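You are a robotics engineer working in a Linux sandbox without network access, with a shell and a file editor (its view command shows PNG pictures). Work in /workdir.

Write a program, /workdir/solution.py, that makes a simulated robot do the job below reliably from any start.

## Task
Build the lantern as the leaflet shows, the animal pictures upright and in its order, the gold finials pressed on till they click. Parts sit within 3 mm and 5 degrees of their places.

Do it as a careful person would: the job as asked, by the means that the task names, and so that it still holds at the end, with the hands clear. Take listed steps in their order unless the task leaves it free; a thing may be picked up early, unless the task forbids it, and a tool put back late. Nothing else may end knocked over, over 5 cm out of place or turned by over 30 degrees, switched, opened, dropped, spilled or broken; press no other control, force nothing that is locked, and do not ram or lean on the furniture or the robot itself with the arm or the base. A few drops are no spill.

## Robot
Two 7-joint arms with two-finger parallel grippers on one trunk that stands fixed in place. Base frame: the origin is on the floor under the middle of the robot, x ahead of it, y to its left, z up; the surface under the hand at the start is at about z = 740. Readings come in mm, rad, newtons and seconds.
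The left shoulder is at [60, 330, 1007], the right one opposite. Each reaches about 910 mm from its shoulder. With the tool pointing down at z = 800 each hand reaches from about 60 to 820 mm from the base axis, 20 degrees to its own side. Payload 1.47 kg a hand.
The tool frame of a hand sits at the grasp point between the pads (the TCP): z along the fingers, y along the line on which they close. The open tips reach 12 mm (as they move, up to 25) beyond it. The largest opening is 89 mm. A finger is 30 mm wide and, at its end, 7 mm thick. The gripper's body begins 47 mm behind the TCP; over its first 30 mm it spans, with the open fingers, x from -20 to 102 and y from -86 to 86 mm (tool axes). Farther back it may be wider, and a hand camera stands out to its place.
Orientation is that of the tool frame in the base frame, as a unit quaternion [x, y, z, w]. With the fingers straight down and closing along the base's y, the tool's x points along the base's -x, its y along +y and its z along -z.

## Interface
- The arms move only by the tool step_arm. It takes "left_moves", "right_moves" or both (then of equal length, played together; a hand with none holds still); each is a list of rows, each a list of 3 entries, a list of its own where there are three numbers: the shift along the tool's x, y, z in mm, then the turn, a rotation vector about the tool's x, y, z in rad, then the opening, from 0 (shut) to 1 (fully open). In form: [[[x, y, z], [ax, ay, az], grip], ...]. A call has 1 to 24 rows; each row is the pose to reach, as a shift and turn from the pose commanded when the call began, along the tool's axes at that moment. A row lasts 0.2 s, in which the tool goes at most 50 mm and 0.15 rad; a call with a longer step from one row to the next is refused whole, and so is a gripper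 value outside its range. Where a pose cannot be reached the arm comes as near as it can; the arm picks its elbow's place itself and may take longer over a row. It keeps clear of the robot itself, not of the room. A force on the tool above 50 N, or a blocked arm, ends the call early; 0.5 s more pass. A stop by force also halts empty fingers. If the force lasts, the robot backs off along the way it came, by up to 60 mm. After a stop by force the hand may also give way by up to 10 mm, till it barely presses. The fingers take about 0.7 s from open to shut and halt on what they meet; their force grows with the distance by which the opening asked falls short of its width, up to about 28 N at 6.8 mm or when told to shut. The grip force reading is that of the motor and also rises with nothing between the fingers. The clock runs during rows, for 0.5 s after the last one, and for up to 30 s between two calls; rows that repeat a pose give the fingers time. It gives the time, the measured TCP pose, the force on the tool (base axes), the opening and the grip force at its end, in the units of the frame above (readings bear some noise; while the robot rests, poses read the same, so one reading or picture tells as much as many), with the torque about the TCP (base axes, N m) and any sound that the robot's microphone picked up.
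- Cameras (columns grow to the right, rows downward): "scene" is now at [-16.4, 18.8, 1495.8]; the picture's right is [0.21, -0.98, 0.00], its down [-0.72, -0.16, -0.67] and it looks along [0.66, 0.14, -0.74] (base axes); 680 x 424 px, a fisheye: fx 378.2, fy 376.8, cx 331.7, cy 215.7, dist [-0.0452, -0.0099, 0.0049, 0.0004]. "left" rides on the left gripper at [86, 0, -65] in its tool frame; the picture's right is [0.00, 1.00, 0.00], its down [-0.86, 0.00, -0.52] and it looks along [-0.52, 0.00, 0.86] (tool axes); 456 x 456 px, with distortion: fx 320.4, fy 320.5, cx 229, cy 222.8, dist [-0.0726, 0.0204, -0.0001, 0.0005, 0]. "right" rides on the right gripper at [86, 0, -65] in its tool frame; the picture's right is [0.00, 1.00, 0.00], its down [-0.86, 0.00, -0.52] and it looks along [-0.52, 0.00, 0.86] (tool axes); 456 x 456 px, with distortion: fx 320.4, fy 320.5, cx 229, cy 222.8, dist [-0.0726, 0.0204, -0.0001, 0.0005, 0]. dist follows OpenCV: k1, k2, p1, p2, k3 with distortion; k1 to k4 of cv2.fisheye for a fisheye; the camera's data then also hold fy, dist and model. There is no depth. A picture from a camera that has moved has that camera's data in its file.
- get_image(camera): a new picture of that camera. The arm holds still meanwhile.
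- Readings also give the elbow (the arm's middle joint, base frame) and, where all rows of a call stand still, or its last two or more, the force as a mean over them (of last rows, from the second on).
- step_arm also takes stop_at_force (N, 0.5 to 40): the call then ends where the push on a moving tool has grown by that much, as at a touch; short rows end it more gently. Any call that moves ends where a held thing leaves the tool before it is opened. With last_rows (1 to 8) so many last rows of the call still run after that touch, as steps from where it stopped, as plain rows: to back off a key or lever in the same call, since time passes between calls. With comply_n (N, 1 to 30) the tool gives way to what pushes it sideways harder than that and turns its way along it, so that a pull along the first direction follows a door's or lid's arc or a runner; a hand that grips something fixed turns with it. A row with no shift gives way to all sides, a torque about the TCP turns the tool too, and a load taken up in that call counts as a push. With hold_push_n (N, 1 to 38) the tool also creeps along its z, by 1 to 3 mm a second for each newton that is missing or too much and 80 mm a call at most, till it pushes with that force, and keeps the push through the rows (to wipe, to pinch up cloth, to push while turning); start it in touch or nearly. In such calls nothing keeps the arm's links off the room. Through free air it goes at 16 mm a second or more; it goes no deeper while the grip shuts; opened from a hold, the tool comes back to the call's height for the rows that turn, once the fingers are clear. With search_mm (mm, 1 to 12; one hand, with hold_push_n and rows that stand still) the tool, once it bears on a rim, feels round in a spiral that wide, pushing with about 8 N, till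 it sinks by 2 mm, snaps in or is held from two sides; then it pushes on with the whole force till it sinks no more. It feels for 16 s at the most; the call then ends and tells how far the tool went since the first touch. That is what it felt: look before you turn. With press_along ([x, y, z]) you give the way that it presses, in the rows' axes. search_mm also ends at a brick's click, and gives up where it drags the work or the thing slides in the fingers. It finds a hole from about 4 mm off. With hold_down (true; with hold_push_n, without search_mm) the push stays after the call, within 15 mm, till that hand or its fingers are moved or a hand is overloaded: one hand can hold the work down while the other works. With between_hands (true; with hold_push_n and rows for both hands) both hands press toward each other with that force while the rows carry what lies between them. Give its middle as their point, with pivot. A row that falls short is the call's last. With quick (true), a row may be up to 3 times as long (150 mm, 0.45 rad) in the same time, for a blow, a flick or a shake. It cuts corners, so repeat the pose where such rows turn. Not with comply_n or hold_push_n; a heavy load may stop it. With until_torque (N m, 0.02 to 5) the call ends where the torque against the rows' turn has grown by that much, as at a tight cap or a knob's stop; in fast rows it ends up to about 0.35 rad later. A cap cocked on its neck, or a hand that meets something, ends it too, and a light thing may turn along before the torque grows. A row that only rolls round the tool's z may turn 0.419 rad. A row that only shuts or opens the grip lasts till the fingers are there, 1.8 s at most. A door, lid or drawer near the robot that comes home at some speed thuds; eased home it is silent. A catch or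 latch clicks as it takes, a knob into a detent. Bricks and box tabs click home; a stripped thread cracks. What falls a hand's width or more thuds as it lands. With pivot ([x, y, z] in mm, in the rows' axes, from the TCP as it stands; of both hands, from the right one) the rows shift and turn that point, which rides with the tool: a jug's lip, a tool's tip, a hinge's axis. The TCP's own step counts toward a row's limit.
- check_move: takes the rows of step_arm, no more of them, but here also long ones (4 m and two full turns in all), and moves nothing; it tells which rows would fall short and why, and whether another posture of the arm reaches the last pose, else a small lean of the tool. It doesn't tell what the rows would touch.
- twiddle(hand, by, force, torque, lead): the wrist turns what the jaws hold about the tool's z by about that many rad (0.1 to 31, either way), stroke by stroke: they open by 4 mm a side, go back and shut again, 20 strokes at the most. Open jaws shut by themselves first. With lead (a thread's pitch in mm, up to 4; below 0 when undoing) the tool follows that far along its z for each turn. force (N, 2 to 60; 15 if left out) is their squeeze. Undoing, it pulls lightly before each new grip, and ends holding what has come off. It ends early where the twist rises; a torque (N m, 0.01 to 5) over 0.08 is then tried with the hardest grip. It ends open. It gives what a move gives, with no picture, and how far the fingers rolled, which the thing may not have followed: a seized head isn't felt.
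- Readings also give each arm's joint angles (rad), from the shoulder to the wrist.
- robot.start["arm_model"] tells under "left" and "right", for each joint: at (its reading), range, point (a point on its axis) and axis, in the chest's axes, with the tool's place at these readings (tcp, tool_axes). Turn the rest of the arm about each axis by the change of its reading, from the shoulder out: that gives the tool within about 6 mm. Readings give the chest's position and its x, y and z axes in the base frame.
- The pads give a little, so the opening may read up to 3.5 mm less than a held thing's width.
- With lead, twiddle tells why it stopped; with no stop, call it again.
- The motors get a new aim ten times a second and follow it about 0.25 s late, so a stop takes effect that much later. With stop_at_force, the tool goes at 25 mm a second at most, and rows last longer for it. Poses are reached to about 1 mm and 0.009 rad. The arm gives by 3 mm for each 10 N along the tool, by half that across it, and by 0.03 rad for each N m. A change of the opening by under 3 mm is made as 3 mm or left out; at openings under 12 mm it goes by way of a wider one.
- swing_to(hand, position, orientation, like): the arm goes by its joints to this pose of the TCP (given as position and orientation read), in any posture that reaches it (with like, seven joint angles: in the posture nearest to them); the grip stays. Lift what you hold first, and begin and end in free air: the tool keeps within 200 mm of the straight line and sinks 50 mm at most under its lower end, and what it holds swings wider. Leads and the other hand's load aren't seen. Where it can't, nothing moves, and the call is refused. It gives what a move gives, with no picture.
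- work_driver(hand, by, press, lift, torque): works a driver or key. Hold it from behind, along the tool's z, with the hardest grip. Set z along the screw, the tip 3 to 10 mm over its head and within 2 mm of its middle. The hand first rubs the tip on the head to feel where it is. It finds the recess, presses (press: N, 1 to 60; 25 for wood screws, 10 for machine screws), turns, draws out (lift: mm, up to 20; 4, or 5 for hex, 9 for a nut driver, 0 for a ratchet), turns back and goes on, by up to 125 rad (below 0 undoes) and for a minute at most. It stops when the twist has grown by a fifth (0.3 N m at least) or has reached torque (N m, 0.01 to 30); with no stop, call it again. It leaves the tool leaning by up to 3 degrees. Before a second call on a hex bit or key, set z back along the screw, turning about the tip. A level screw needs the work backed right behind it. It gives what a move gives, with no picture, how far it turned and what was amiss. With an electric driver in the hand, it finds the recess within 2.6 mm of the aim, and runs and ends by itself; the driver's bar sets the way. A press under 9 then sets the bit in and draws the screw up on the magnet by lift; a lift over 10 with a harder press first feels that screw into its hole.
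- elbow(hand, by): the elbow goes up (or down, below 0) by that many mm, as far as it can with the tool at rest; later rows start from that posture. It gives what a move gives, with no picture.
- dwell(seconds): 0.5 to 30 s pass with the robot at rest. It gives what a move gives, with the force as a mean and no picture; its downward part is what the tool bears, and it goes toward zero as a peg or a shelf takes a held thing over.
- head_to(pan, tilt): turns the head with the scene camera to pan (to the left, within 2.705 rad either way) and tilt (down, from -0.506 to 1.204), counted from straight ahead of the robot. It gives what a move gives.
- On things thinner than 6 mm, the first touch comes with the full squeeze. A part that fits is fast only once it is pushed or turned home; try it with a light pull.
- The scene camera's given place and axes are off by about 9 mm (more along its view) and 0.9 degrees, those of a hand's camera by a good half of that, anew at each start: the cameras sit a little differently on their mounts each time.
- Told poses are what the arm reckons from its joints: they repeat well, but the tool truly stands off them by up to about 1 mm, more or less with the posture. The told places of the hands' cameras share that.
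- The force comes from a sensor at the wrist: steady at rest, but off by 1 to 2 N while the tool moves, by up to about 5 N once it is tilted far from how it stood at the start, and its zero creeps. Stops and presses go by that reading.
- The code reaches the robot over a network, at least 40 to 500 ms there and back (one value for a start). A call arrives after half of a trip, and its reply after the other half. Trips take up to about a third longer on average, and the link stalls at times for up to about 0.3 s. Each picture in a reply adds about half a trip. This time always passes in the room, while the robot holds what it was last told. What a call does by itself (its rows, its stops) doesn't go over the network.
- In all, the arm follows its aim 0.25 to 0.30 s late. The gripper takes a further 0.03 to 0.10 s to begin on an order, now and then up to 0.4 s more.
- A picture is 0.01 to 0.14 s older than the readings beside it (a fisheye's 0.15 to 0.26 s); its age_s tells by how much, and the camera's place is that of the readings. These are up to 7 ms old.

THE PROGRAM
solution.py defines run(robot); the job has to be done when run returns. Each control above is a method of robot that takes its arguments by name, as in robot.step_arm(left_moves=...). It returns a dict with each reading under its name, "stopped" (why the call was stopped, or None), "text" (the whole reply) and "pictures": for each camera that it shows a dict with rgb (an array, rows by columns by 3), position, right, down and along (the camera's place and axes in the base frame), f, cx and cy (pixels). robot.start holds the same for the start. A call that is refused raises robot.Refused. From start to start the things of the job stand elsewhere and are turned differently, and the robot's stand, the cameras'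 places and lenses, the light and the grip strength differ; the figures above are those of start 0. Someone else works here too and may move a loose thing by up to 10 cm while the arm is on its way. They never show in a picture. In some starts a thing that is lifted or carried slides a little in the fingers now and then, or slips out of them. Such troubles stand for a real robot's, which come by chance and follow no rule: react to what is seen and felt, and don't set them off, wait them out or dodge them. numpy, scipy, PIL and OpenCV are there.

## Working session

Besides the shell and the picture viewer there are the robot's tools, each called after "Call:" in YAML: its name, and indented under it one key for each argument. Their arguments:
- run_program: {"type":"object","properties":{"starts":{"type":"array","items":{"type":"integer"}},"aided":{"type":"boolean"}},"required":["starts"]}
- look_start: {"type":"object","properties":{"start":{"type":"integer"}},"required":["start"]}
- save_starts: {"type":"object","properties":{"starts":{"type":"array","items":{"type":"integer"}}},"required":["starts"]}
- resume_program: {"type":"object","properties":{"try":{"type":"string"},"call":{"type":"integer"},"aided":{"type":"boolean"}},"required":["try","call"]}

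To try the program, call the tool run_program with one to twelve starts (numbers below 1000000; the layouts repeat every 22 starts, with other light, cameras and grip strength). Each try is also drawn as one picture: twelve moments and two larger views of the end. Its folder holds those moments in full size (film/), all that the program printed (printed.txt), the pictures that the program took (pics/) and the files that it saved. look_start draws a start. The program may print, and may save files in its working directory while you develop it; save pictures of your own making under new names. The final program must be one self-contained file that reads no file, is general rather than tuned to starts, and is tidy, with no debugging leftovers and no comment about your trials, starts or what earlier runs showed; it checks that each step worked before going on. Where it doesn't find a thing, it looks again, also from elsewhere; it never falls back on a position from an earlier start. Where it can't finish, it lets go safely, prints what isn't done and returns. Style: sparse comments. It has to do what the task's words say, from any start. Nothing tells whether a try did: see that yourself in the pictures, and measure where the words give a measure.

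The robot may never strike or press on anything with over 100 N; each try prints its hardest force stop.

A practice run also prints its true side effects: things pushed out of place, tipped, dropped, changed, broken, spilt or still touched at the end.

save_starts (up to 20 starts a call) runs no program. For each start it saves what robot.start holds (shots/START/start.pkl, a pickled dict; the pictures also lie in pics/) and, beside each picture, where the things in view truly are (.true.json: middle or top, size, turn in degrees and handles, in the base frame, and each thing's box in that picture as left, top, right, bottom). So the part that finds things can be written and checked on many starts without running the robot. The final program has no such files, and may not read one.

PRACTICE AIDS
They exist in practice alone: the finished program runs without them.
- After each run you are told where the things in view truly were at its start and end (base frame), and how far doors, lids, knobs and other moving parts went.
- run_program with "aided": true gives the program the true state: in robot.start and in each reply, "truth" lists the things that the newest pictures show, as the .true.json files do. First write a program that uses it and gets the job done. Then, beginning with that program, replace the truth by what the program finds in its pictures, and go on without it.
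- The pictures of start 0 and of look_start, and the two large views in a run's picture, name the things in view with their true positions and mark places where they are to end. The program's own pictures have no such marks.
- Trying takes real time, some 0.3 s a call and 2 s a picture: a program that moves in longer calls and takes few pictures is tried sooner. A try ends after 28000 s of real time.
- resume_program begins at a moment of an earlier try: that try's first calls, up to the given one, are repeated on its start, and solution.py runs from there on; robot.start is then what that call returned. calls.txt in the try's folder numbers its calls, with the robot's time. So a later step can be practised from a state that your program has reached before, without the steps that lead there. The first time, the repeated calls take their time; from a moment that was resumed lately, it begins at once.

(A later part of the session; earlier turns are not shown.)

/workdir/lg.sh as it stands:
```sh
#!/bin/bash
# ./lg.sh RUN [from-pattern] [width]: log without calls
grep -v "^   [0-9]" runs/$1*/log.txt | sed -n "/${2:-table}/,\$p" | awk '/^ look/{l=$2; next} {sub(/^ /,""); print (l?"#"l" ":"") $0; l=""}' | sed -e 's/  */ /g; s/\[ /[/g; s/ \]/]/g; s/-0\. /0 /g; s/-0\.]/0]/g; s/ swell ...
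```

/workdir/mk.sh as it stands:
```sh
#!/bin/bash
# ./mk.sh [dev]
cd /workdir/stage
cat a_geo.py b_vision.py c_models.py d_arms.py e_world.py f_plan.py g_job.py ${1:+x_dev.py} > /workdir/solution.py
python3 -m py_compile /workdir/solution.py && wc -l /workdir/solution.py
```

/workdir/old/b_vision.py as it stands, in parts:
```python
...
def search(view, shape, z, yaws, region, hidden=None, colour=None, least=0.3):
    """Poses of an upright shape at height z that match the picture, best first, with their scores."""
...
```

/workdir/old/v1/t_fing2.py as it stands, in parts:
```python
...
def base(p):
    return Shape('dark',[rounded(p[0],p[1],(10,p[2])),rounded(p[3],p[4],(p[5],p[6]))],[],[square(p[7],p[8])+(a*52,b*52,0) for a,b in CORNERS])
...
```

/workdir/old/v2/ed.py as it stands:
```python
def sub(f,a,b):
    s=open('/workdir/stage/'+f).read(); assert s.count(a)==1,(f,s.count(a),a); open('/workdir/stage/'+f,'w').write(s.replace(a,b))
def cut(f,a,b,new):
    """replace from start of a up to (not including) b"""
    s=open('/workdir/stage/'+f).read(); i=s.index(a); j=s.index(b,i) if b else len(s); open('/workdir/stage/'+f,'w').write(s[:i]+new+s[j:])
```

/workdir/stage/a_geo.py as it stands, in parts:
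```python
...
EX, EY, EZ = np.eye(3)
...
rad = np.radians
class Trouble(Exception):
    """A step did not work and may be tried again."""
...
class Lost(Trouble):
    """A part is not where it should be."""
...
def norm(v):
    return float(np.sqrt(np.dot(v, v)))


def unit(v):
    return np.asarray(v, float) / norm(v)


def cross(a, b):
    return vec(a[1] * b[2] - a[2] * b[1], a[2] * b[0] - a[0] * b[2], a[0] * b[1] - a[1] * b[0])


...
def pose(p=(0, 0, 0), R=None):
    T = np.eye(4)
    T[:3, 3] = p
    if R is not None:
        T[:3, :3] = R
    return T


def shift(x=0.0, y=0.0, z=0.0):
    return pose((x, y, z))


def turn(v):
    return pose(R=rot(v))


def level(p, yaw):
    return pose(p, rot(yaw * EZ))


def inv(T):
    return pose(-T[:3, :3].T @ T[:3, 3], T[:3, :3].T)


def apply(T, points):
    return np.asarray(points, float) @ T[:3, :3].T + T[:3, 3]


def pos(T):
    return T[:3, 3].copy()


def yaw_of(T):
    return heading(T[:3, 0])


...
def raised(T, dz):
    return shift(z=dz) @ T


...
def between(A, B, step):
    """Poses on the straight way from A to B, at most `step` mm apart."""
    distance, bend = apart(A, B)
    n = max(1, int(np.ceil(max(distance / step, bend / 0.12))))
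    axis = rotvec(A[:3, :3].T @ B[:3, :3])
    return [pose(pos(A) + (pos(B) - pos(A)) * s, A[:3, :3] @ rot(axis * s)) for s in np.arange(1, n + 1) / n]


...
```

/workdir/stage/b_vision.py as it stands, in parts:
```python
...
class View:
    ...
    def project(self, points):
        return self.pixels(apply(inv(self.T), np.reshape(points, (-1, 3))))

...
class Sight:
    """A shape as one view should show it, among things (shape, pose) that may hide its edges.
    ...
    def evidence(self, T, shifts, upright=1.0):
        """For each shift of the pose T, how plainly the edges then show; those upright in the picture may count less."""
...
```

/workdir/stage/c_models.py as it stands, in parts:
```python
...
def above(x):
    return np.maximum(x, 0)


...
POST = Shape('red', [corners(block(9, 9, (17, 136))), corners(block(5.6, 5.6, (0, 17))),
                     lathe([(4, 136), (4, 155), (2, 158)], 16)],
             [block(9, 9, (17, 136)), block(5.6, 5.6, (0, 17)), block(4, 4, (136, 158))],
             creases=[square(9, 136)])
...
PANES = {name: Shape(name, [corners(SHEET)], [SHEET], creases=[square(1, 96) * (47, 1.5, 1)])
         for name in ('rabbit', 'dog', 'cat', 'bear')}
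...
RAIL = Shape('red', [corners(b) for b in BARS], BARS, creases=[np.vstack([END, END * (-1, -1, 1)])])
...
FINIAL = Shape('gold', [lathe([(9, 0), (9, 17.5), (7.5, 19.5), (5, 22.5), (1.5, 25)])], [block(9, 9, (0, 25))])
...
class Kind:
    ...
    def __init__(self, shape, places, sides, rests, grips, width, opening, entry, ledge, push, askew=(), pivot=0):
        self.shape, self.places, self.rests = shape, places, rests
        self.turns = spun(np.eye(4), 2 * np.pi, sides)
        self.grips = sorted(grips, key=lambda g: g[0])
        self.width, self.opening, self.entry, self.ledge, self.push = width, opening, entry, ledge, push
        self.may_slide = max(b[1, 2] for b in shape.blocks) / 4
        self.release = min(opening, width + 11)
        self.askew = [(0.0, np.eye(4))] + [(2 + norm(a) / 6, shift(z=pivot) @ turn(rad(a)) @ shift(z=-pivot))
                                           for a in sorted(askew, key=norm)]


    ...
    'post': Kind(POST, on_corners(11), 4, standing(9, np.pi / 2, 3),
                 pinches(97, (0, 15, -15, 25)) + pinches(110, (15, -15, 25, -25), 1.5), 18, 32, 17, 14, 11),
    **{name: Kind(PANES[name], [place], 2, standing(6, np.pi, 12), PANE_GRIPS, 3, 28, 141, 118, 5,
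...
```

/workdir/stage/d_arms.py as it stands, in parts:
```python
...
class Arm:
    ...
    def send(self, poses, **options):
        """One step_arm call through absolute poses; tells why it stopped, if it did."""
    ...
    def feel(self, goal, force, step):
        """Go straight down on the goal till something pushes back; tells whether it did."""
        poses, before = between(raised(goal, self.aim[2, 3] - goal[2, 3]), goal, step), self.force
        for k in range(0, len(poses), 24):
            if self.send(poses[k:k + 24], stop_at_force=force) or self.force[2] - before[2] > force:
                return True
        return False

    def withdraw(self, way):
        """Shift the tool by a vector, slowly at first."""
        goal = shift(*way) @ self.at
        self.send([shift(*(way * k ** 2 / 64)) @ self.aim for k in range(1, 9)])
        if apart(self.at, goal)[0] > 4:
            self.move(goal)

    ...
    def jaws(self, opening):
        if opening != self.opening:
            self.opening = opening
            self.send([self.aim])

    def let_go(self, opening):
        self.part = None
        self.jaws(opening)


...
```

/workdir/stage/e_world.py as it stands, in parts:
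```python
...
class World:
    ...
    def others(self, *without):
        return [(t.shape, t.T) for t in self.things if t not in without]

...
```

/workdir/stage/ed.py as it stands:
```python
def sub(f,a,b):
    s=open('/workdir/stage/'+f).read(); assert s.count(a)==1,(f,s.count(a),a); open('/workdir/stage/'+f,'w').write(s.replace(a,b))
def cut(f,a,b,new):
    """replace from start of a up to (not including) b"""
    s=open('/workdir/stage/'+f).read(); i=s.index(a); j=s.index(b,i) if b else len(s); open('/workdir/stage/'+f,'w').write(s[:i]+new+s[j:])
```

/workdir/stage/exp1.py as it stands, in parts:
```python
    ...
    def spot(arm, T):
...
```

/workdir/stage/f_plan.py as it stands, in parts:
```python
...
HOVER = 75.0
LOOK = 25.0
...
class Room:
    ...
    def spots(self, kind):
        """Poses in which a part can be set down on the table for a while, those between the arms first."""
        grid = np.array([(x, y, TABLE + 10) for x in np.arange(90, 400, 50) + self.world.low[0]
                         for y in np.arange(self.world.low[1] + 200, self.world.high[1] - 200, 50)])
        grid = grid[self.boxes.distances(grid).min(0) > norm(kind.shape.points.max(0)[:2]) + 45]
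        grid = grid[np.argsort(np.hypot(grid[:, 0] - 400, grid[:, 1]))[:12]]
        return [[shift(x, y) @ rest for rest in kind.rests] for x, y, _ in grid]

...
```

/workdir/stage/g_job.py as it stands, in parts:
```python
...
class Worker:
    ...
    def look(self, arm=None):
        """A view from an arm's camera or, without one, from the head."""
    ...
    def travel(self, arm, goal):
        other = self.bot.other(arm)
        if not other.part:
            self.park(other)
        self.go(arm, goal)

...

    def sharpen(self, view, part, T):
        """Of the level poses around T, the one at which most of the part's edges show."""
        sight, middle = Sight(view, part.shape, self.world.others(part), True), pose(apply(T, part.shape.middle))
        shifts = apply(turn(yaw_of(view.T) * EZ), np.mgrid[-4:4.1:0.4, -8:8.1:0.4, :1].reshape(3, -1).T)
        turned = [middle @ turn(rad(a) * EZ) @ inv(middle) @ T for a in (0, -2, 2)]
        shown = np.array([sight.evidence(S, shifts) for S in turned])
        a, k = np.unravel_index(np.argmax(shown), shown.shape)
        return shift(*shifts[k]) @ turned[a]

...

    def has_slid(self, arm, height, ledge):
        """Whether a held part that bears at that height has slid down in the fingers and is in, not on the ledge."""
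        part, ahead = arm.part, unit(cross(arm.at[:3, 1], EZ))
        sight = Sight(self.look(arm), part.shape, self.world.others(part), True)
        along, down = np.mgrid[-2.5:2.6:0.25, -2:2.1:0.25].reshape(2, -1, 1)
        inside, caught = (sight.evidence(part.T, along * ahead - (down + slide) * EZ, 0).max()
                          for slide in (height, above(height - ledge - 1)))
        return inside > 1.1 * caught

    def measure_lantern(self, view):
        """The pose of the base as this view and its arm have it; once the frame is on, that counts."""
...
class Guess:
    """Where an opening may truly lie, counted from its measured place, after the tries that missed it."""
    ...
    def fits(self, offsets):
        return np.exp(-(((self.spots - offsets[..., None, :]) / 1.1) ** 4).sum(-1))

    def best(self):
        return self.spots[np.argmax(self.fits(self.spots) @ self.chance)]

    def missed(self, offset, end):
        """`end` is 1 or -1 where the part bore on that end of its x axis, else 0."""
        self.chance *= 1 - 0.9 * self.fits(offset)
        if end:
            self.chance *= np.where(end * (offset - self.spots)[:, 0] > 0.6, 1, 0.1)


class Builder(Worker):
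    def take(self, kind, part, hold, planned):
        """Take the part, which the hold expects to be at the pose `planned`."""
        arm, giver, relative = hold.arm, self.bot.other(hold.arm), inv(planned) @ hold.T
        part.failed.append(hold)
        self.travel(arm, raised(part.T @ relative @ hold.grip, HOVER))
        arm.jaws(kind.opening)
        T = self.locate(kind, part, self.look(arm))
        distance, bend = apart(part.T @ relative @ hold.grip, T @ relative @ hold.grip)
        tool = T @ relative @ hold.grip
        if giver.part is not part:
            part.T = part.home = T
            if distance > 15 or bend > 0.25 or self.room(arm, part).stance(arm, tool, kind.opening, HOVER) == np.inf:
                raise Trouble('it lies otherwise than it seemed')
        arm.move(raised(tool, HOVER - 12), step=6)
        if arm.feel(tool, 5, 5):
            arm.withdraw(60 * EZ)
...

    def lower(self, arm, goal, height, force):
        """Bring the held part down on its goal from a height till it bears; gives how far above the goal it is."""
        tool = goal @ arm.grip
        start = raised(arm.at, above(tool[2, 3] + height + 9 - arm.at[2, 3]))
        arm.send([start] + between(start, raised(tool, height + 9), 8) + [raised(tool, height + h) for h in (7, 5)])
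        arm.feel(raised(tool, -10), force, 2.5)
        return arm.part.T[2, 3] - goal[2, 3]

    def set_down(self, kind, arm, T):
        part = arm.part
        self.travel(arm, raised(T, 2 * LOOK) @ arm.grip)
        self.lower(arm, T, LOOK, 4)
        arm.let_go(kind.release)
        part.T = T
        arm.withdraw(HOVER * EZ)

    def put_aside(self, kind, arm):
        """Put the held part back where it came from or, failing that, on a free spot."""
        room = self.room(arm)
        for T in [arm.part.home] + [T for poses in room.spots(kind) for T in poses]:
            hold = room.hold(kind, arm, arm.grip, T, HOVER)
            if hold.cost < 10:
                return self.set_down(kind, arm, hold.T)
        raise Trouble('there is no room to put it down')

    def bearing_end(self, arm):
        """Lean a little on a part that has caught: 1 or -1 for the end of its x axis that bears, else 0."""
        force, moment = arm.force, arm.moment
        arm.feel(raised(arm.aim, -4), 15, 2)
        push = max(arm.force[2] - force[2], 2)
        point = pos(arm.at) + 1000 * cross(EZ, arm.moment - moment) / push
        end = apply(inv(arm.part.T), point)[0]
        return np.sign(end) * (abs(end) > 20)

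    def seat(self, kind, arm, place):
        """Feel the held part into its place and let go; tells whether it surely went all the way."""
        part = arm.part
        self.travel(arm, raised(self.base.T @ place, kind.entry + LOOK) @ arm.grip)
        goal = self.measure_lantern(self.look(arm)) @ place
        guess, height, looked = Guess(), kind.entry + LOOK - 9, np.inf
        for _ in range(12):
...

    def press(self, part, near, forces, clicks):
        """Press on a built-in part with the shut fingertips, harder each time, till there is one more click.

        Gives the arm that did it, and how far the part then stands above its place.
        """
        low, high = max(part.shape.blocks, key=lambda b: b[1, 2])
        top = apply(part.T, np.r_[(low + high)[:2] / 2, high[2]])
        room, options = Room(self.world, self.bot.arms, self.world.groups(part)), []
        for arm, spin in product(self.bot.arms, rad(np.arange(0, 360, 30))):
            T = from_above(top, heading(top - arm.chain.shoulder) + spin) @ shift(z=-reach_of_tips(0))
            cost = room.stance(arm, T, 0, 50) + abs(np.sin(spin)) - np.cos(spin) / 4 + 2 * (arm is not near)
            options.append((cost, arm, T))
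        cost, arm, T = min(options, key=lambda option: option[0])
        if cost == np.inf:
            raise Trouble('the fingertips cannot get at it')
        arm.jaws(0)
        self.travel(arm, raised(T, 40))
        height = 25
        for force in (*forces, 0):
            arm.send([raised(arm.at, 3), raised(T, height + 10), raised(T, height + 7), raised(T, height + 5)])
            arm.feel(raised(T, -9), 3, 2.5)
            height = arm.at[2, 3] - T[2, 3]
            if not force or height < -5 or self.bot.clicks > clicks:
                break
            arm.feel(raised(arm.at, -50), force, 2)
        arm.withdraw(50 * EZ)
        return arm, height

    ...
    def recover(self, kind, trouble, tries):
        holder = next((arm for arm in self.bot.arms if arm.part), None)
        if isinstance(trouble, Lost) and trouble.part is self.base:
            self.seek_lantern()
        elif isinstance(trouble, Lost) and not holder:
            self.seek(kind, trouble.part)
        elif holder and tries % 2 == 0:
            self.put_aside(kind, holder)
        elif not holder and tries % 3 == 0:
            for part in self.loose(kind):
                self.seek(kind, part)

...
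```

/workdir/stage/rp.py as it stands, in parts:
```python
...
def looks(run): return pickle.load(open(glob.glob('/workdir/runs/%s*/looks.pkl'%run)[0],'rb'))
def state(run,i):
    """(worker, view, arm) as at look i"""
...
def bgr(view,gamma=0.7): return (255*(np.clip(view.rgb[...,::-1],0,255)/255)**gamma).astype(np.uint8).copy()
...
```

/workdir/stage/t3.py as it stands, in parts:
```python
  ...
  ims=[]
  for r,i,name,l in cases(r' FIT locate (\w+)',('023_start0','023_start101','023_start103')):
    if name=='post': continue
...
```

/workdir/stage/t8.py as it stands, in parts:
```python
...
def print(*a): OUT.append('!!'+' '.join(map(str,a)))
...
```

```bash
cd /workdir/stage && cat > /tmp/e4.py <<'E'
from ed import *
sub('c_models.py','18, 32, 17, 14, 11)','18, 32, 17, 14, 3.5)')
cut('g_job.py','    def sharpen(','    def has_slid(','''    def sharpen(self, views, part, T):
        """Of the level poses around T, the one at which most of the part's edges show."""
        sights = [Sight(view, part.shape, self.world.others(part), True) for view in views]
        shifts = apply(turn(yaw_of(views[-1].T) * EZ), np.mgrid[-4:4.1:0.4, -8:8.1:0.4, :1].reshape(3, -1).T)
        middle = pose(apply(T, part.shape.middle))
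        turned = [middle @ turn(rad(a) * EZ) @ inv(middle) @ T for a in (0, -2, 2)]
        shown = np.array([sum(sight.evidence(S, shifts) for sight in sights) for S in turned])
        a, k = np.unravel_index(np.argmax(shown), shown.shape)
        return shift(*shifts[k]) @ turned[a]

    def locate(self, kind, part, views):
        """Measure a loose part, or one in the other hand, from close by."""
        T, middle = part.T, shift(*kind.shape.middle)
        starts, frame, sigma = [T], pose(part.middle), (6, 6, 0.2, 0, 0, 0.15)
        held = any(arm.part is part for arm in self.bot.arms)
        if held:
            starts, frame, sigma = [raised(T, -z) for z in (0, 7, 14)], T @ middle, (1.5, 1.5, 3, 0.01, 0.01, 0.01)
        elif kind.shape in PANES.values():
            frame, sigma = T, (3, 4, 0.2, 0.06, 0, 0.1)
        elif kind.shape is FINIAL:
            starts.append(T @ middle @ turn(np.pi * EX) @ inv(middle))
        T = self.world.fit(views, kind.shape, starts, frame, sigma, 22, [part])[1]
        T = self.sharpen(views, part, T)
        fit, T = self.world.fit(views, kind.shape, [T], frame, np.array(sigma) / 3, 3, [part], True)
        if fit.score < 0.4 or fit.count < 20:
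            raise Lost(part)
        return T if held or kind.shape is FINIAL else level(pos(T), yaw_of(T))

''')
sub('g_job.py','''        self.travel(arm, raised(part.T @ relative @ hold.grip, HOVER))
        arm.jaws(kind.opening)
        T = self.locate(kind, part, self.look(arm))
''','''        hover, views = raised(part.T @ relative @ hold.grip, HOVER), []
        inward = np.sign(hover[:3, 1] @ (arm.chain.shoulder - pos(hover)))
        # From straight above, a pane shows only its edge.
        for aside in (45 * inward, 0) if kind.shape in PANES.values() else (0,):
            self.travel(arm, hover @ shift(y=aside))
            arm.jaws(kind.opening)
            views.append(self.look(arm))
        T = self.locate(kind, part, views)
''')
cut('g_job.py','    def lower(self','    def press(','''    def lower(self, arm, goal, height, force):
        """Bring the held part down on its goal from a height till it bears; gives how far above the goal it is."""
        tool = goal @ arm.grip
        start = raised(arm.at, above(tool[2, 3] + height + 9 - arm.at[2, 3]))
        arm.send([start] + between(start, raised(tool, height + 9), 8) + [raised(tool, height + h) for h in (7, 5)])
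        arm.feel(raised(tool, -10), force, 2.5 if height > 70 else 1.3)
        return arm.part.T[2, 3] - goal[2, 3]

    def bearing_end(self, arm):
        """Lean a little on a part that has caught: 1 or -1 for the end of its x axis that bears, else 0."""
        force, moment = arm.force, arm.moment
        arm.feel(raised(arm.aim, -4), 15, 2)
        push = max(arm.force[2] - force[2], 2)
        point = pos(arm.at) + 1000 * cross(EZ, arm.moment - moment) / push
        end = apply(inv(arm.part.T), point)[0]
        return np.sign(end) * (abs(end) > 20)

    def feel_in(self, kind, arm, goal, ledge, push):
        """Lower the held part to its goal, trying around it while it catches on the ledge; gives its height."""
        guess, height, looked = Guess(), arm.part.T[2, 3] - goal[2, 3] - 9, np.inf
        for _ in range(20):
            offset = guess.best()
            height = self.lower(arm, goal @ shift(*offset), height, push)
            if height < 0.6 * ledge:
                return height
            if height < kind.may_slide and abs(height - looked) > 3:
                if self.has_slid(arm, height, ledge):
                    return height
                looked = height
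            guess.missed(offset, self.bearing_end(arm) if kind.shape is RAIL else 0)
        arm.withdraw(LOOK * EZ)
        raise Trouble('it does not go in')

    def set_down(self, kind, arm, T):
        part = arm.part
        self.travel(arm, raised(T, 45) @ arm.grip)
        self.feel_in(kind, arm, T, 14, 3.5)
        arm.let_go(kind.release)
        part.T = T
        arm.withdraw(HOVER * EZ)

    def put_aside(self, kind, arm):
        """Put the held part back where it came from or, if it stays put by itself, on a free spot."""
        room = self.room(arm)
        for T in [arm.part.home] + [T for poses in room.spots(kind) for T in poses if not kind.topples]:
            hold = room.hold(kind, arm, arm.grip, T, HOVER)
            if hold.cost < 10:
                return self.set_down(kind, arm, hold.T)
        raise Trouble('there is no room to put it down')

    def seat(self, kind, arm, place):
        """Feel the held part into its place and let go; tells whether it surely went all the way."""
        part = arm.part
        self.travel(arm, raised(self.base.T @ place, kind.entry + LOOK) @ arm.grip)
        goal = self.measure_lantern(self.look(arm)) @ place
        height = self.feel_in(kind, arm, goal, kind.ledge, kind.push)
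        if height > 2.5:
            arm.feel(raised(arm.at, -height - 12), 12, 2.5)
            height = part.T[2, 3] - goal[2, 3]
        arm.let_go(kind.release)
        self.built[part], part.T = place, self.base.T @ place
        arm.withdraw(HOVER * EZ)
        return abs(height) < 2.5

''')
sub('c_models.py','''        self.release = min''','''        self.topples = shape is POST or shape in PANES.values()
        self.release = min''')
sub('g_job.py','/ 1.1) ** 4)','/ 1.0) ** 4)')
sub('g_job.py','''        elif holder and tries % 2 == 0:
''','''        elif holder and tries % 2 == 0 and not kind.topples:
''')
E
PYTHONPATH=. python3 /tmp/e4.py; cd ..; ./mk.sh dev
```

```text
1829 /workdir/solution.py
```

Call:
run_program:
  starts: [9,0,101,11]
  aided: true

```text
start 9: the program ran to its end; ended at 1306 s after 680 calls; force stops 0; side effects: none; picture: runs/031_start9/film.png
truly, at the start (base frame, mm): electric candle middle [430.0, -212.0, 778.0], turned -99.0 degrees; grooved post middle [751.0, 362.0, 828.0], turned -97.0 degrees; grooved post middle [745.0, 313.0, 828.0], turned -97.0 degrees; grooved post middle [740.0, 263.0, 828.0], turned -97.0 degrees; grooved post middle [734.0, 214.0, 828.0], turned -97.0 degrees; rabbit pane middle [660.0, 641.0, 794.0], turned -93.0 degrees; fret rail middle [571.0, -122.0, 751.0], turned -71.0 degrees; dog pane middle [654.0, 521.0, 794.0], turned -93.0 degrees; fret rail middle [641.0, -155.0, 751.0], turned -89.0 degrees; cat pane middle [731.0, -89.0, 794.0], turned -75.0 degrees; fret rail middle [739.0, 107.0, 751.0], turned -46.0 degrees; bear pane middle [762.0, -205.0, 794.0], turned -75.0 degrees; fret rail middle [524.0, -182.0, 751.0], turned 92.0 degrees; top frame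 middle [501.0, 365.0, 761.0], turned -75.0 degrees; lantern roof middle [408.0, 530.0, 770.0], turned 66.0 degrees; gold finial middle [633.0, -342.0, 749.0], turned -173.0 degrees
truly, at the end (base frame, mm): grooved post middle [538.0, 98.0, 830.0], turned -90.0 degrees; grooved post middle [538.0, 202.0, 830.0], turned 180.0 degrees; grooved post middle [642.0, 202.0, 830.0], turned 180.0 degrees; grooved post middle [642.0, 98.0, 830.0], turned -90.0 degrees; rabbit pane middle [539.0, 150.0, 816.0], turned -90.0 degrees; cat pane middle [643.0, 150.0, 816.0], turned 90.0 degrees; fret rail middle [538.0, 150.0, 875.0], turned 90.0 degrees; top frame middle [590.0, 150.0, 892.0], turned 0.0 degrees; lantern roof middle [591.0, 150.0, 920.0], turned 0.0 degrees; gold finial middle [642.0, 202.0, 910.0], turned 105.0 degrees; gold finial middle [538.0, 202.0, 910.0], turned 135.0 degrees; gold finial middle [538.0, 98.0, 910.0], turned -91.0 degrees; gold finial middle [643.0, 98.0, 910.0], turned -75.0 degrees
bear: it lies otherwise than it seemed
bear: no grip reaches it
bear: no grip reaches it
finial: it lies otherwise than it seemed
finial: it lies otherwise than it seemed
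the lantern is built

start 0: the program ran to its end; ended at 1333 s after 644 calls; force stops 0; side effects: none; picture: runs/031_start0/film.png
truly, at the start (base frame, mm): electric candle middle [666.0, 199.0, 778.0], turned 113.0 degrees; grooved post middle [693.0, 441.0, 828.0], turned -85.0 degrees; grooved post middle [698.0, 391.0, 828.0], turned -85.0 degrees; grooved post middle [702.0, 341.0, 828.0], turned -85.0 degrees; grooved post middle [707.0, 292.0, 828.0], turned -85.0 degrees; rabbit pane middle [625.0, 685.0, 794.0], turned -79.0 degrees; fret rail middle [475.0, -93.0, 751.0], turned 3.0 degrees; dog pane middle [648.0, 567.0, 794.0], turned -79.0 degrees; fret rail middle [477.0, -202.0, 751.0], turned 171.0 degrees; cat pane middle [605.0, -45.0, 794.0], turned -93.0 degrees; fret rail middle [617.0, -308.0, 751.0], turned 125.0 degrees; bear pane middle [599.0, -165.0, 794.0], turned -93.0 degrees; fret rail middle [493.0, -8.0, 751.0], turned 175.0 degrees; top frame middle [483.0, 436.0, 761.0], turned -99.0 degrees; lantern roof middle [396.0, 673.0, 770.0], turned 4.0 degrees; gold finial middle [413.0, 271.0, 749.0], turned -57.0 degrees
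truly, at the end (base frame, mm): grooved post middle [488.0, 148.0, 830.0], turned 180.0 degrees; grooved post middle [488.0, 252.0, 830.0], turned -179.0 degrees; grooved post middle [592.0, 148.0, 830.0], turned 180.0 degrees; grooved post middle [592.0, 252.0, 830.0], turned 180.0 degrees; rabbit pane middle [488.0, 200.0, 816.0], turned -90.0 degrees; fret rail middle [488.0, 200.0, 875.0], turned 90.0 degrees; dog pane middle [541.0, 148.0, 816.0], turned 0.0 degrees; top frame middle [540.0, 200.0, 892.0], turned 0.0 degrees; lantern roof middle [540.0, 200.0, 920.0], turned 0.0 degrees; gold finial middle [488.0, 148.0, 910.0], turned -136.0 degrees; gold finial middle [488.0, 252.0, 910.0], turned 119.0 degrees; gold finial middle [592.0, 148.0, 910.0], turned -74.0 degrees; gold finial middle [592.0, 252.0, 910.0], turned 29.0 degrees; frame rest middle [485.0, 435.0, 748.0], turned -99.0 degrees
finial: it lies otherwise than it seemed
roof: the fingers missed it
roof: it went astray
the lantern is built

start 101: the program ran to its end; ended at 1414 s after 602 calls; force stops 0; side effects: none; picture: runs/031_start101/film.png
truly, at the start (base frame, mm): electric candle middle [726.0, 206.0, 778.0], turned 18.0 degrees; grooved post middle [725.0, 425.0, 828.0], turned -108.0 degrees; grooved post middle [710.0, 378.0, 828.0], turned -108.0 degrees; grooved post middle [694.0, 330.0, 828.0], turned -108.0 degrees; grooved post middle [679.0, 283.0, 828.0], turned -108.0 degrees; rabbit pane middle [636.0, 665.0, 794.0], turned -114.0 degrees; fret rail middle [482.0, -6.0, 751.0], turned 16.0 degrees; dog pane middle [588.0, 555.0, 794.0], turned -114.0 degrees; fret rail middle [742.0, 104.0, 751.0], turned -89.0 degrees; cat pane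 middle [663.0, -50.0, 794.0], turned -90.0 degrees; fret rail middle [420.0, -107.0, 751.0], turned 11.0 degrees; bear pane middle [663.0, -170.0, 794.0], turned -90.0 degrees; fret rail middle [591.0, 13.0, 751.0], turned -108.0 degrees; top frame middle [434.0, 387.0, 761.0], turned -99.0 degrees; lantern roof middle [396.0, 533.0, 770.0], turned -165.0 degrees; gold finial middle [369.0, 254.0, 749.0], turned -49.0 degrees
truly, at the end (base frame, mm): grooved post middle [488.0, 148.0, 830.0], turned 179.0 degrees; grooved post middle [488.0, 252.0, 830.0], turned 180.0 degrees; grooved post middle [592.0, 148.0, 830.0], turned 180.0 degrees; grooved post middle [592.0, 252.0, 830.0], turned 180.0 degrees; rabbit pane middle [488.0, 200.0, 816.0], turned -90.0 degrees; dog pane middle [541.0, 147.0, 816.0], turned 0.0 degrees; fret rail middle [488.0, 200.0, 875.0], turned -90.0 degrees; top frame middle [540.0, 200.0, 892.0], turned 180.0 degrees; lantern roof middle [541.0, 200.0, 920.0], turned -180.0 degrees; gold finial middle [592.0, 252.0, 910.0], turned 33.0 degrees; gold finial middle [488.0, 252.0, 910.0], turned 151.0 degrees; gold finial middle [488.0, 148.0, 910.0], turned -137.0 degrees; gold finial middle [592.0, 148.0, 910.0], turned -90.0 degrees; frame rest middle [435.0, 387.0, 748.0], turned -99.0 degrees
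the lantern is built

start 11: the program ran to its end; ended at 1492 s after 675 calls; force stops 0; side effects: none; picture: runs/031_start11/film.png
truly, at the start (base frame, mm): electric candle middle [750.0, 160.0, 778.0], turned 81.0 degrees; grooved post middle [750.0, 387.0, 828.0], turned -95.0 degrees; grooved post middle [746.0, 337.0, 828.0], turned -95.0 degrees; grooved post middle [742.0, 287.0, 828.0], turned -95.0 degrees; grooved post middle [738.0, 238.0, 828.0], turned -95.0 degrees; rabbit pane middle [678.0, 645.0, 794.0], turned -82.0 degrees; fret rail middle [817.0, -236.0, 751.0], turned 142.0 degrees; dog pane middle [694.0, 526.0, 794.0], turned -82.0 degrees; fret rail middle [483.0, -258.0, 751.0], turned -27.0 degrees; cat pane middle [704.0, -122.0, 794.0], turned -105.0 degrees; fret rail middle [789.0, -46.0, 751.0], turned 66.0 degrees; bear pane middle [672.0, -238.0, 794.0], turned -105.0 degrees; fret rail middle [491.0, -42.0, 751.0], turned 126.0 degrees; top frame middle [483.0, 347.0, 761.0], turned -84.0 degrees; lantern roof middle [577.0, 478.0, 770.0], turned 89.0 degrees; gold finial middle [711.0, 93.0, 749.0], turned 168.0 degrees
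truly, at the end (base frame, mm): grooved post middle [538.0, 98.0, 830.0], turned -90.0 degrees; grooved post middle [538.0, 202.0, 830.0], turned 0.0 degrees; grooved post middle [642.0, 202.0, 830.0], turned 0.0 degrees; grooved post middle [642.0, 98.0, 830.0], turned -90.0 degrees; rabbit pane middle [538.0, 150.0, 816.0], turned -90.0 degrees; fret rail middle [538.0, 150.0, 875.0], turned 90.0 degrees; top frame middle [590.0, 150.0, 892.0], turned -180.0 degrees; lantern roof middle [591.0, 150.0, 920.0], turned 90.0 degrees; gold finial middle [538.0, 202.0, 910.0], turned 119.0 degrees; gold finial middle [538.0, 98.0, 910.0], turned -165.0 degrees; gold finial middle [642.0, 202.0, 910.0], turned 74.0 degrees; gold finial middle [642.0, 98.0, 910.0], turned -73.0 degrees
finial: it lies otherwise than it seemed
finial: the fingers missed it
finial: it went astray
finial: it lies otherwise than it seemed
the lantern is built
```

```bash
cd /workdir && cat > sm.py <<'E'
import sys,re,glob
for d in sorted(sum([glob.glob('/workdir/runs/%s*'%a) for a in sys.argv[1:]],[])):
    out=[];cur=None
    for l in open(d+'/log.txt'):
        w=l.split()
        if not w: continue
        if w[0]=='PLAN': out.append(' '+w[1][:3]+('*' if l.count("'")>4 else ''))
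        elif w[0]=='LOWER': out.append(':%.0f'%float(w[5]))
        elif w[0]=='PRESS': out.append('P%.0f%s'%(float(w[4]),'c'*int(w[6])))
        elif w[0]=='SLID': out.append('S'+w[1][0]+re.search(r'\[.*?\]',l).group(0).replace(' ',','))
        elif w[0]=='NOT': out.append('?')
        elif w[0]=='REFUSED': out.append('R')
        elif w[0]=='!!': out.append('<'+' '.join(w[1:])[:44].split(': ')[-1][:22]+'>')
        elif w[0]=='END' and w[1]=='real': out.append(' '+w[2]+'s')
        elif w[0]=='Traceback': out.append(' EXC')
    print(d.split('/')[-1],''.join(out).replace(':-0',':0'))
E
python3 sm.py 031; grep -h "FIT locate \(rabbit\|dog\|cat\|bear\)" runs/031*/log.txt | awk 'NR%2==0' | sed 's/  */ /g; s/FIT locate//; s/swell [^ ]*//; s/moved.*ERR//' | tr '\n' ';'; ./lg.sh 031_start9 "PLAN bear" 150 | head -24
```

```text
031_start0  can:-1 pos:14SF[13.,,18.7]:15:0 pos:0 pos:14SF[14.5,20.6]:15:15:15:16:14:16:17:-1 pos:15SF[14.2,17.6]:15:0 rab:0 dog:0 cat:0 bea:0 rai:0 rai:0 rai:0 rai:0 fra:0 fin:1P-0c fin*<it lies otherwise than> fin*:0:1P-0c fin*:0:2P-0c fin*:0:1P0c roo<the fingers missed it> roo<it went astray> roo:0<the lantern is built> 1713s
031_start101  can:0 pos:10ST[20.8,12.7]P-0 pos:0 pos:15SF[13.4,20.7]:17:0 pos:2 rab:0 dog:0 cat:0 bea*:7P-1 rai:0 rai:0 rai:0 rai:0 fra:0 fin:1P-0c finR:1P-0c fin:2P-0c fin*:0:1P-0c roo:1<the lantern is built> 1779s
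031_start11  can:-1 pos:14SF[15.7,19.8]:15:0 pos:0 pos:14SF[16.5,20.9]:15:16:0 pos:0 rab:0 dog:0 cat*:0 bea*:0 rai:22:23:0 rai:0 rai:0 rai:0 fra:0 fin<it lies otherwise than> fin*:0:2P-0c fin*<the fingers missed it> fin*:0:2P-0c fin*<it went astray> fin*<it lies otherwise than> fin:1P-0c fin*:0:1P-0c roo:1<the lantern is built> 1876s
031_start9  can:0 pos:14SF[15.6,20.4]:17:0 pos:15SF[12.4,18.7]:15:0 pos:14SF[16.2,22.6]:16:0 pos:15SF[14.9,29.2]:15:0 rab:0 dog:0 cat*:1 bea*<it lies otherwise than><no grip reaches it><no grip reaches it> bea*R:0 rai:22:0 rai:0 rai:0 rai:0 fra:0 finR:1P-2c fin*<it lies otherwise than> fin:1P-0c fin*<it lies otherwise than> fin*:0:2P0c fin*:0:1P-0c roo:1<the lantern is built> 1739s
  rabbit 0.88 400  [0.1 0.6 0.1];  dog 0.87 324  [0. 0.4 0.1];  cat 0.84 349  [-0.3 0.7 0.3];  bear 0.82 258  [ 1.1 1.6 -0.1];  rabbit 0.93 390  [ 1.4 -1.9 -0.4];  dog 0.93 373  [ 0.8 -1.9 -0.2];  cat 0.86 302  [-1.4 -1.3 0. ];  bear 0.84 395  [ 0.2 0.2 -0. ];  bear 0.89 437  [-0.7 -1.5 0.4];  rabbit 0.96 385  [-0.1 -0.3 0.1];  dog 0.91 368  [ 0.6 -0.8 0. ];  cat 0.94 332  [ 0.1 0.8 -0.1];  cat 0.97 452  [ 0.1 0. -0.5];  bear 0.83 346  [ 1.7 1.7 -0.2];  bear 0.94 423  [-0.1 -0.4 0.4];  rabbit 0.88 321  [-0.3 0.7 0.1];  dog 0.99 352  [ 0.3 0.3 -0. ];  cat 0.87 371  [0.4 0.6 0. ];  cat 0.79 378  [ 0.9 1.8 -4. ];  cat 0.97 401  [ 0.4 -0.1 0.2];  bear 0.68 286  [-0.6 0.3 -0.1];  bear 0.73 266  [-0.3 1.1 -0.2];  bear 0.98 399  [ 0.2 -0.6 0.5];PLAN bear [760. -205.] -> [591. 201.] ['r9:6.4', 'r9:0.0', 'l2:0.5', 'l2:0.8'] 2s call 302 real 774
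#54 FIT locate bear 0.85 284 moved [1.1 0.2 -0.1] deg [-2.2 0. -0.5] sw -0.43 ERR [-0.6 0.6 -0.1]
FIT locate bear 0.68 286 moved [0. -0.3 0] deg [0.1 0. -0.1] sw -0.18 ERR [-0.6 0.3 -0.1]
!! bear: it lies otherwise than it seemed
!! bear: no grip reaches it
!! bear: no grip reaches it
#56 find bear [('0.33', 760, -204)]
PLAN bear [760. -204.] -> [591. 201.] ['r12:7.9', 'r12:0.0', 'l11:0.0', 'l11:7.4'] 2s call 320 real 806
#58 FIT locate bear 0.98 280 moved [1.9 0.2 -0.2] deg [-2.6 0. 0.1] sw -0.44 ERR [-0.3 0.9 -0.2]
FIT locate bear 0.73 266 moved [0.2 -0.6 0] deg [0.1 0 0.] sw -0.17 ERR [-0.3 1.1 -0.2]
REFUSED swing_to it found no way there; nothing moved
#60 FIT locate bear 0.94 330 moved [0.6 -0.6 -0.5] deg [0.2 -0.1 0.3] sw -0.57 ERR [0.1 -0.3 0.5]
FIT locate bear 0.98 399 moved [0.1 0.1 0] deg [0. 0. 0.] sw -0.30 ERR [0.2 -0.6 0.5]
#61 LANTERN 0.94 441 [0. 0.6 0.3] 0.38 deg sw -0.02 -> [590.8 150.] 0.41
LOWER bear from 157 short -0.2 off [0.2 -0.9]
#62 LANTERN 0.84 522 [0. 0. 0.4] -0.22 deg sw -0.01 -> [590.8 150.1] 0.19
FIT shows bear 1.00 62 moved [0. -0.3 0.] deg [0.2 0. 0.2] sw 0.00 ERR [-0.3 0.8 0.4]
PLAN rail [524. -181.] -> [539. 150.] ['l0:0.0', 'l0:0.0'] 1s call 363 real 936
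#63 FIT locate rail 0.99 172 moved [0.6 -1.8 0] deg [0. 0. 0.1] sw -0.52 ERR [0.4 -0.9 0]
FIT locate rail 0.96 183 moved [0. -0.1 0] deg [0. 0. -0.1] sw -0.17 ERR [0.4 -1. 0]
#64 LANTERN 0.88 383 [-0.5 0 0.4] -0.03 deg sw -0.16 -> [590.3 150.] 0.16
LOWER rail from 60 short 21.6 off [0.5 0.8]
END -0.0 [-0.03, -0.03, 0.01]
MISSED [0. 0.] next [1.2 0.]
```

```bash
cd /workdir/stage && cat > t7.py <<'E'
from rp import *
# rectified panes in their stands, from the survey views of many layouts
import json
rows=[]
runs=sorted(glob.glob('/workdir/runs/031_start*'))
def rect(v,T,w=94,h=96):
    u,z=np.meshgrid(np.linspace(-47,47,w),np.linspace(96,0,h))
    side=np.sign((pos(v.T)-pos(T))@T[:3,1])
    uv=np.float32(v.project(apply(T,np.stack([-side*u,0*u,z],-1).reshape(-1,3))).reshape(h,w,2))
    return cv2.remap(bgr(v),uv,None,cv2.INTER_CUBIC)
for r in runs:
    r=r.split('/')[-1]; L=looks(r); ims=[]
    i=next(k for k,e in enumerate(L) if any(n=='frame' and p is not None for n,T,p in e['things']))
    for name in ('rabbit','dog','cat','bear'):
        best=(-1,None)
        for k in range(18,len(L)):
            e=L[k]; T,p=[(T,p) for n,T,p in e['things'] if n==name][0]
            if p is None: continue
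            c=pos(e['told']); B=e['things'][0][1]; m=apply(T,(0,0,48)); out=unit((m-pos(B))*(1,1,0)); d=c-m
            inside=not any(n=='frame' and p is not None for n,T,p in e['things'])
            q=(abs(d@out) if inside else d@out)/norm(d)*(unit(-d)@e['told'][:3,2]>0.86)
            if q>best[0]: best=(q,k,T)
        s,v,a=state(r,best[1]); ims.append(rect(v,best[2]))
    rows.append(np.hstack(ims))
im=cv2.resize(np.vstack(rows),None,fx=1.5,fy=1.5)
s,v,a=state('031_start9',40)
cv2.imwrite('/workdir/pics/t.png',im)
E
python3 t7.py; ls /workdir/pics | head -40
```

```text
m1.png
m2.png
t.pngTraceback (most recent call last):
  File "/workdir/stage/t7.py", line 17, in <module>
    e=L[k]; T,p=[(T,p) for n,T,p in e['things'] if n==name][0]
                ~~~~~~~~~~~~~~~~~~~~~~~~~~~~~~~~~~~~~~~~~~~^^^
IndexError: list index out of range
```

View /workdir/pics/t.png

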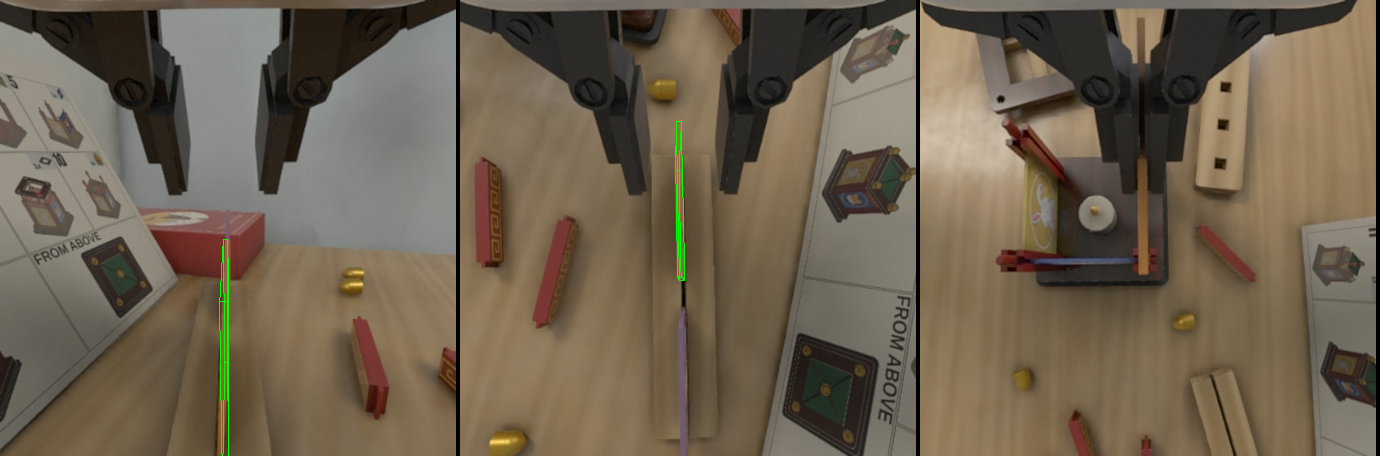

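```bash
cd /workdir; ls; wc -l stage/*.py; cat mk.sh; ls runs | tail -20
```

```text
__pycache__
cal.pkl
cal0.pkl
cal2.pkl
lg.sh
mk.sh
montage.py
old
pics
runs
shots
sm.py
solution.py
stage
start0
tones.pkl
worlds.pkl
   186 stage/a_geo.py
   341 stage/b_vision.py
   201 stage/c_models.py
   165 stage/d_arms.py
   108 stage/e_world.py
     5 stage/ed.py
    27 stage/exp1.py
    25 stage/exp2.py
   211 stage/f_plan.py
   496 stage/g_job.py
    72 stage/rp.py
     6 stage/t1.py
    12 stage/t10.py
     9 stage/t2.py
    21 stage/t3.py
     7 stage/t4.py
    15 stage/t5.py
    18 stage/t6.py
    27 stage/t7.py
    48 stage/t8.py
    15 stage/t9.py
   121 stage/x_dev.py
  2136 total
#!/bin/bash
# ./mk.sh [dev]
cd /workdir/stage
cat a_geo.py b_vision.py c_models.py d_arms.py e_world.py f_plan.py g_job.py ${1:+x_dev.py} > /workdir/solution.py
python3 -m py_compile /workdir/solution.py && wc -l /workdir/solution.py
021_start241
022_start0
023_start0
023_start101
023_start103
024_start103
025_start103
026_start0
027_start0
027_start101
027_start103
028_start9
029_start0
029_start103
029_start9
030_start0
031_start0
031_start101
031_start11
031_start9
```

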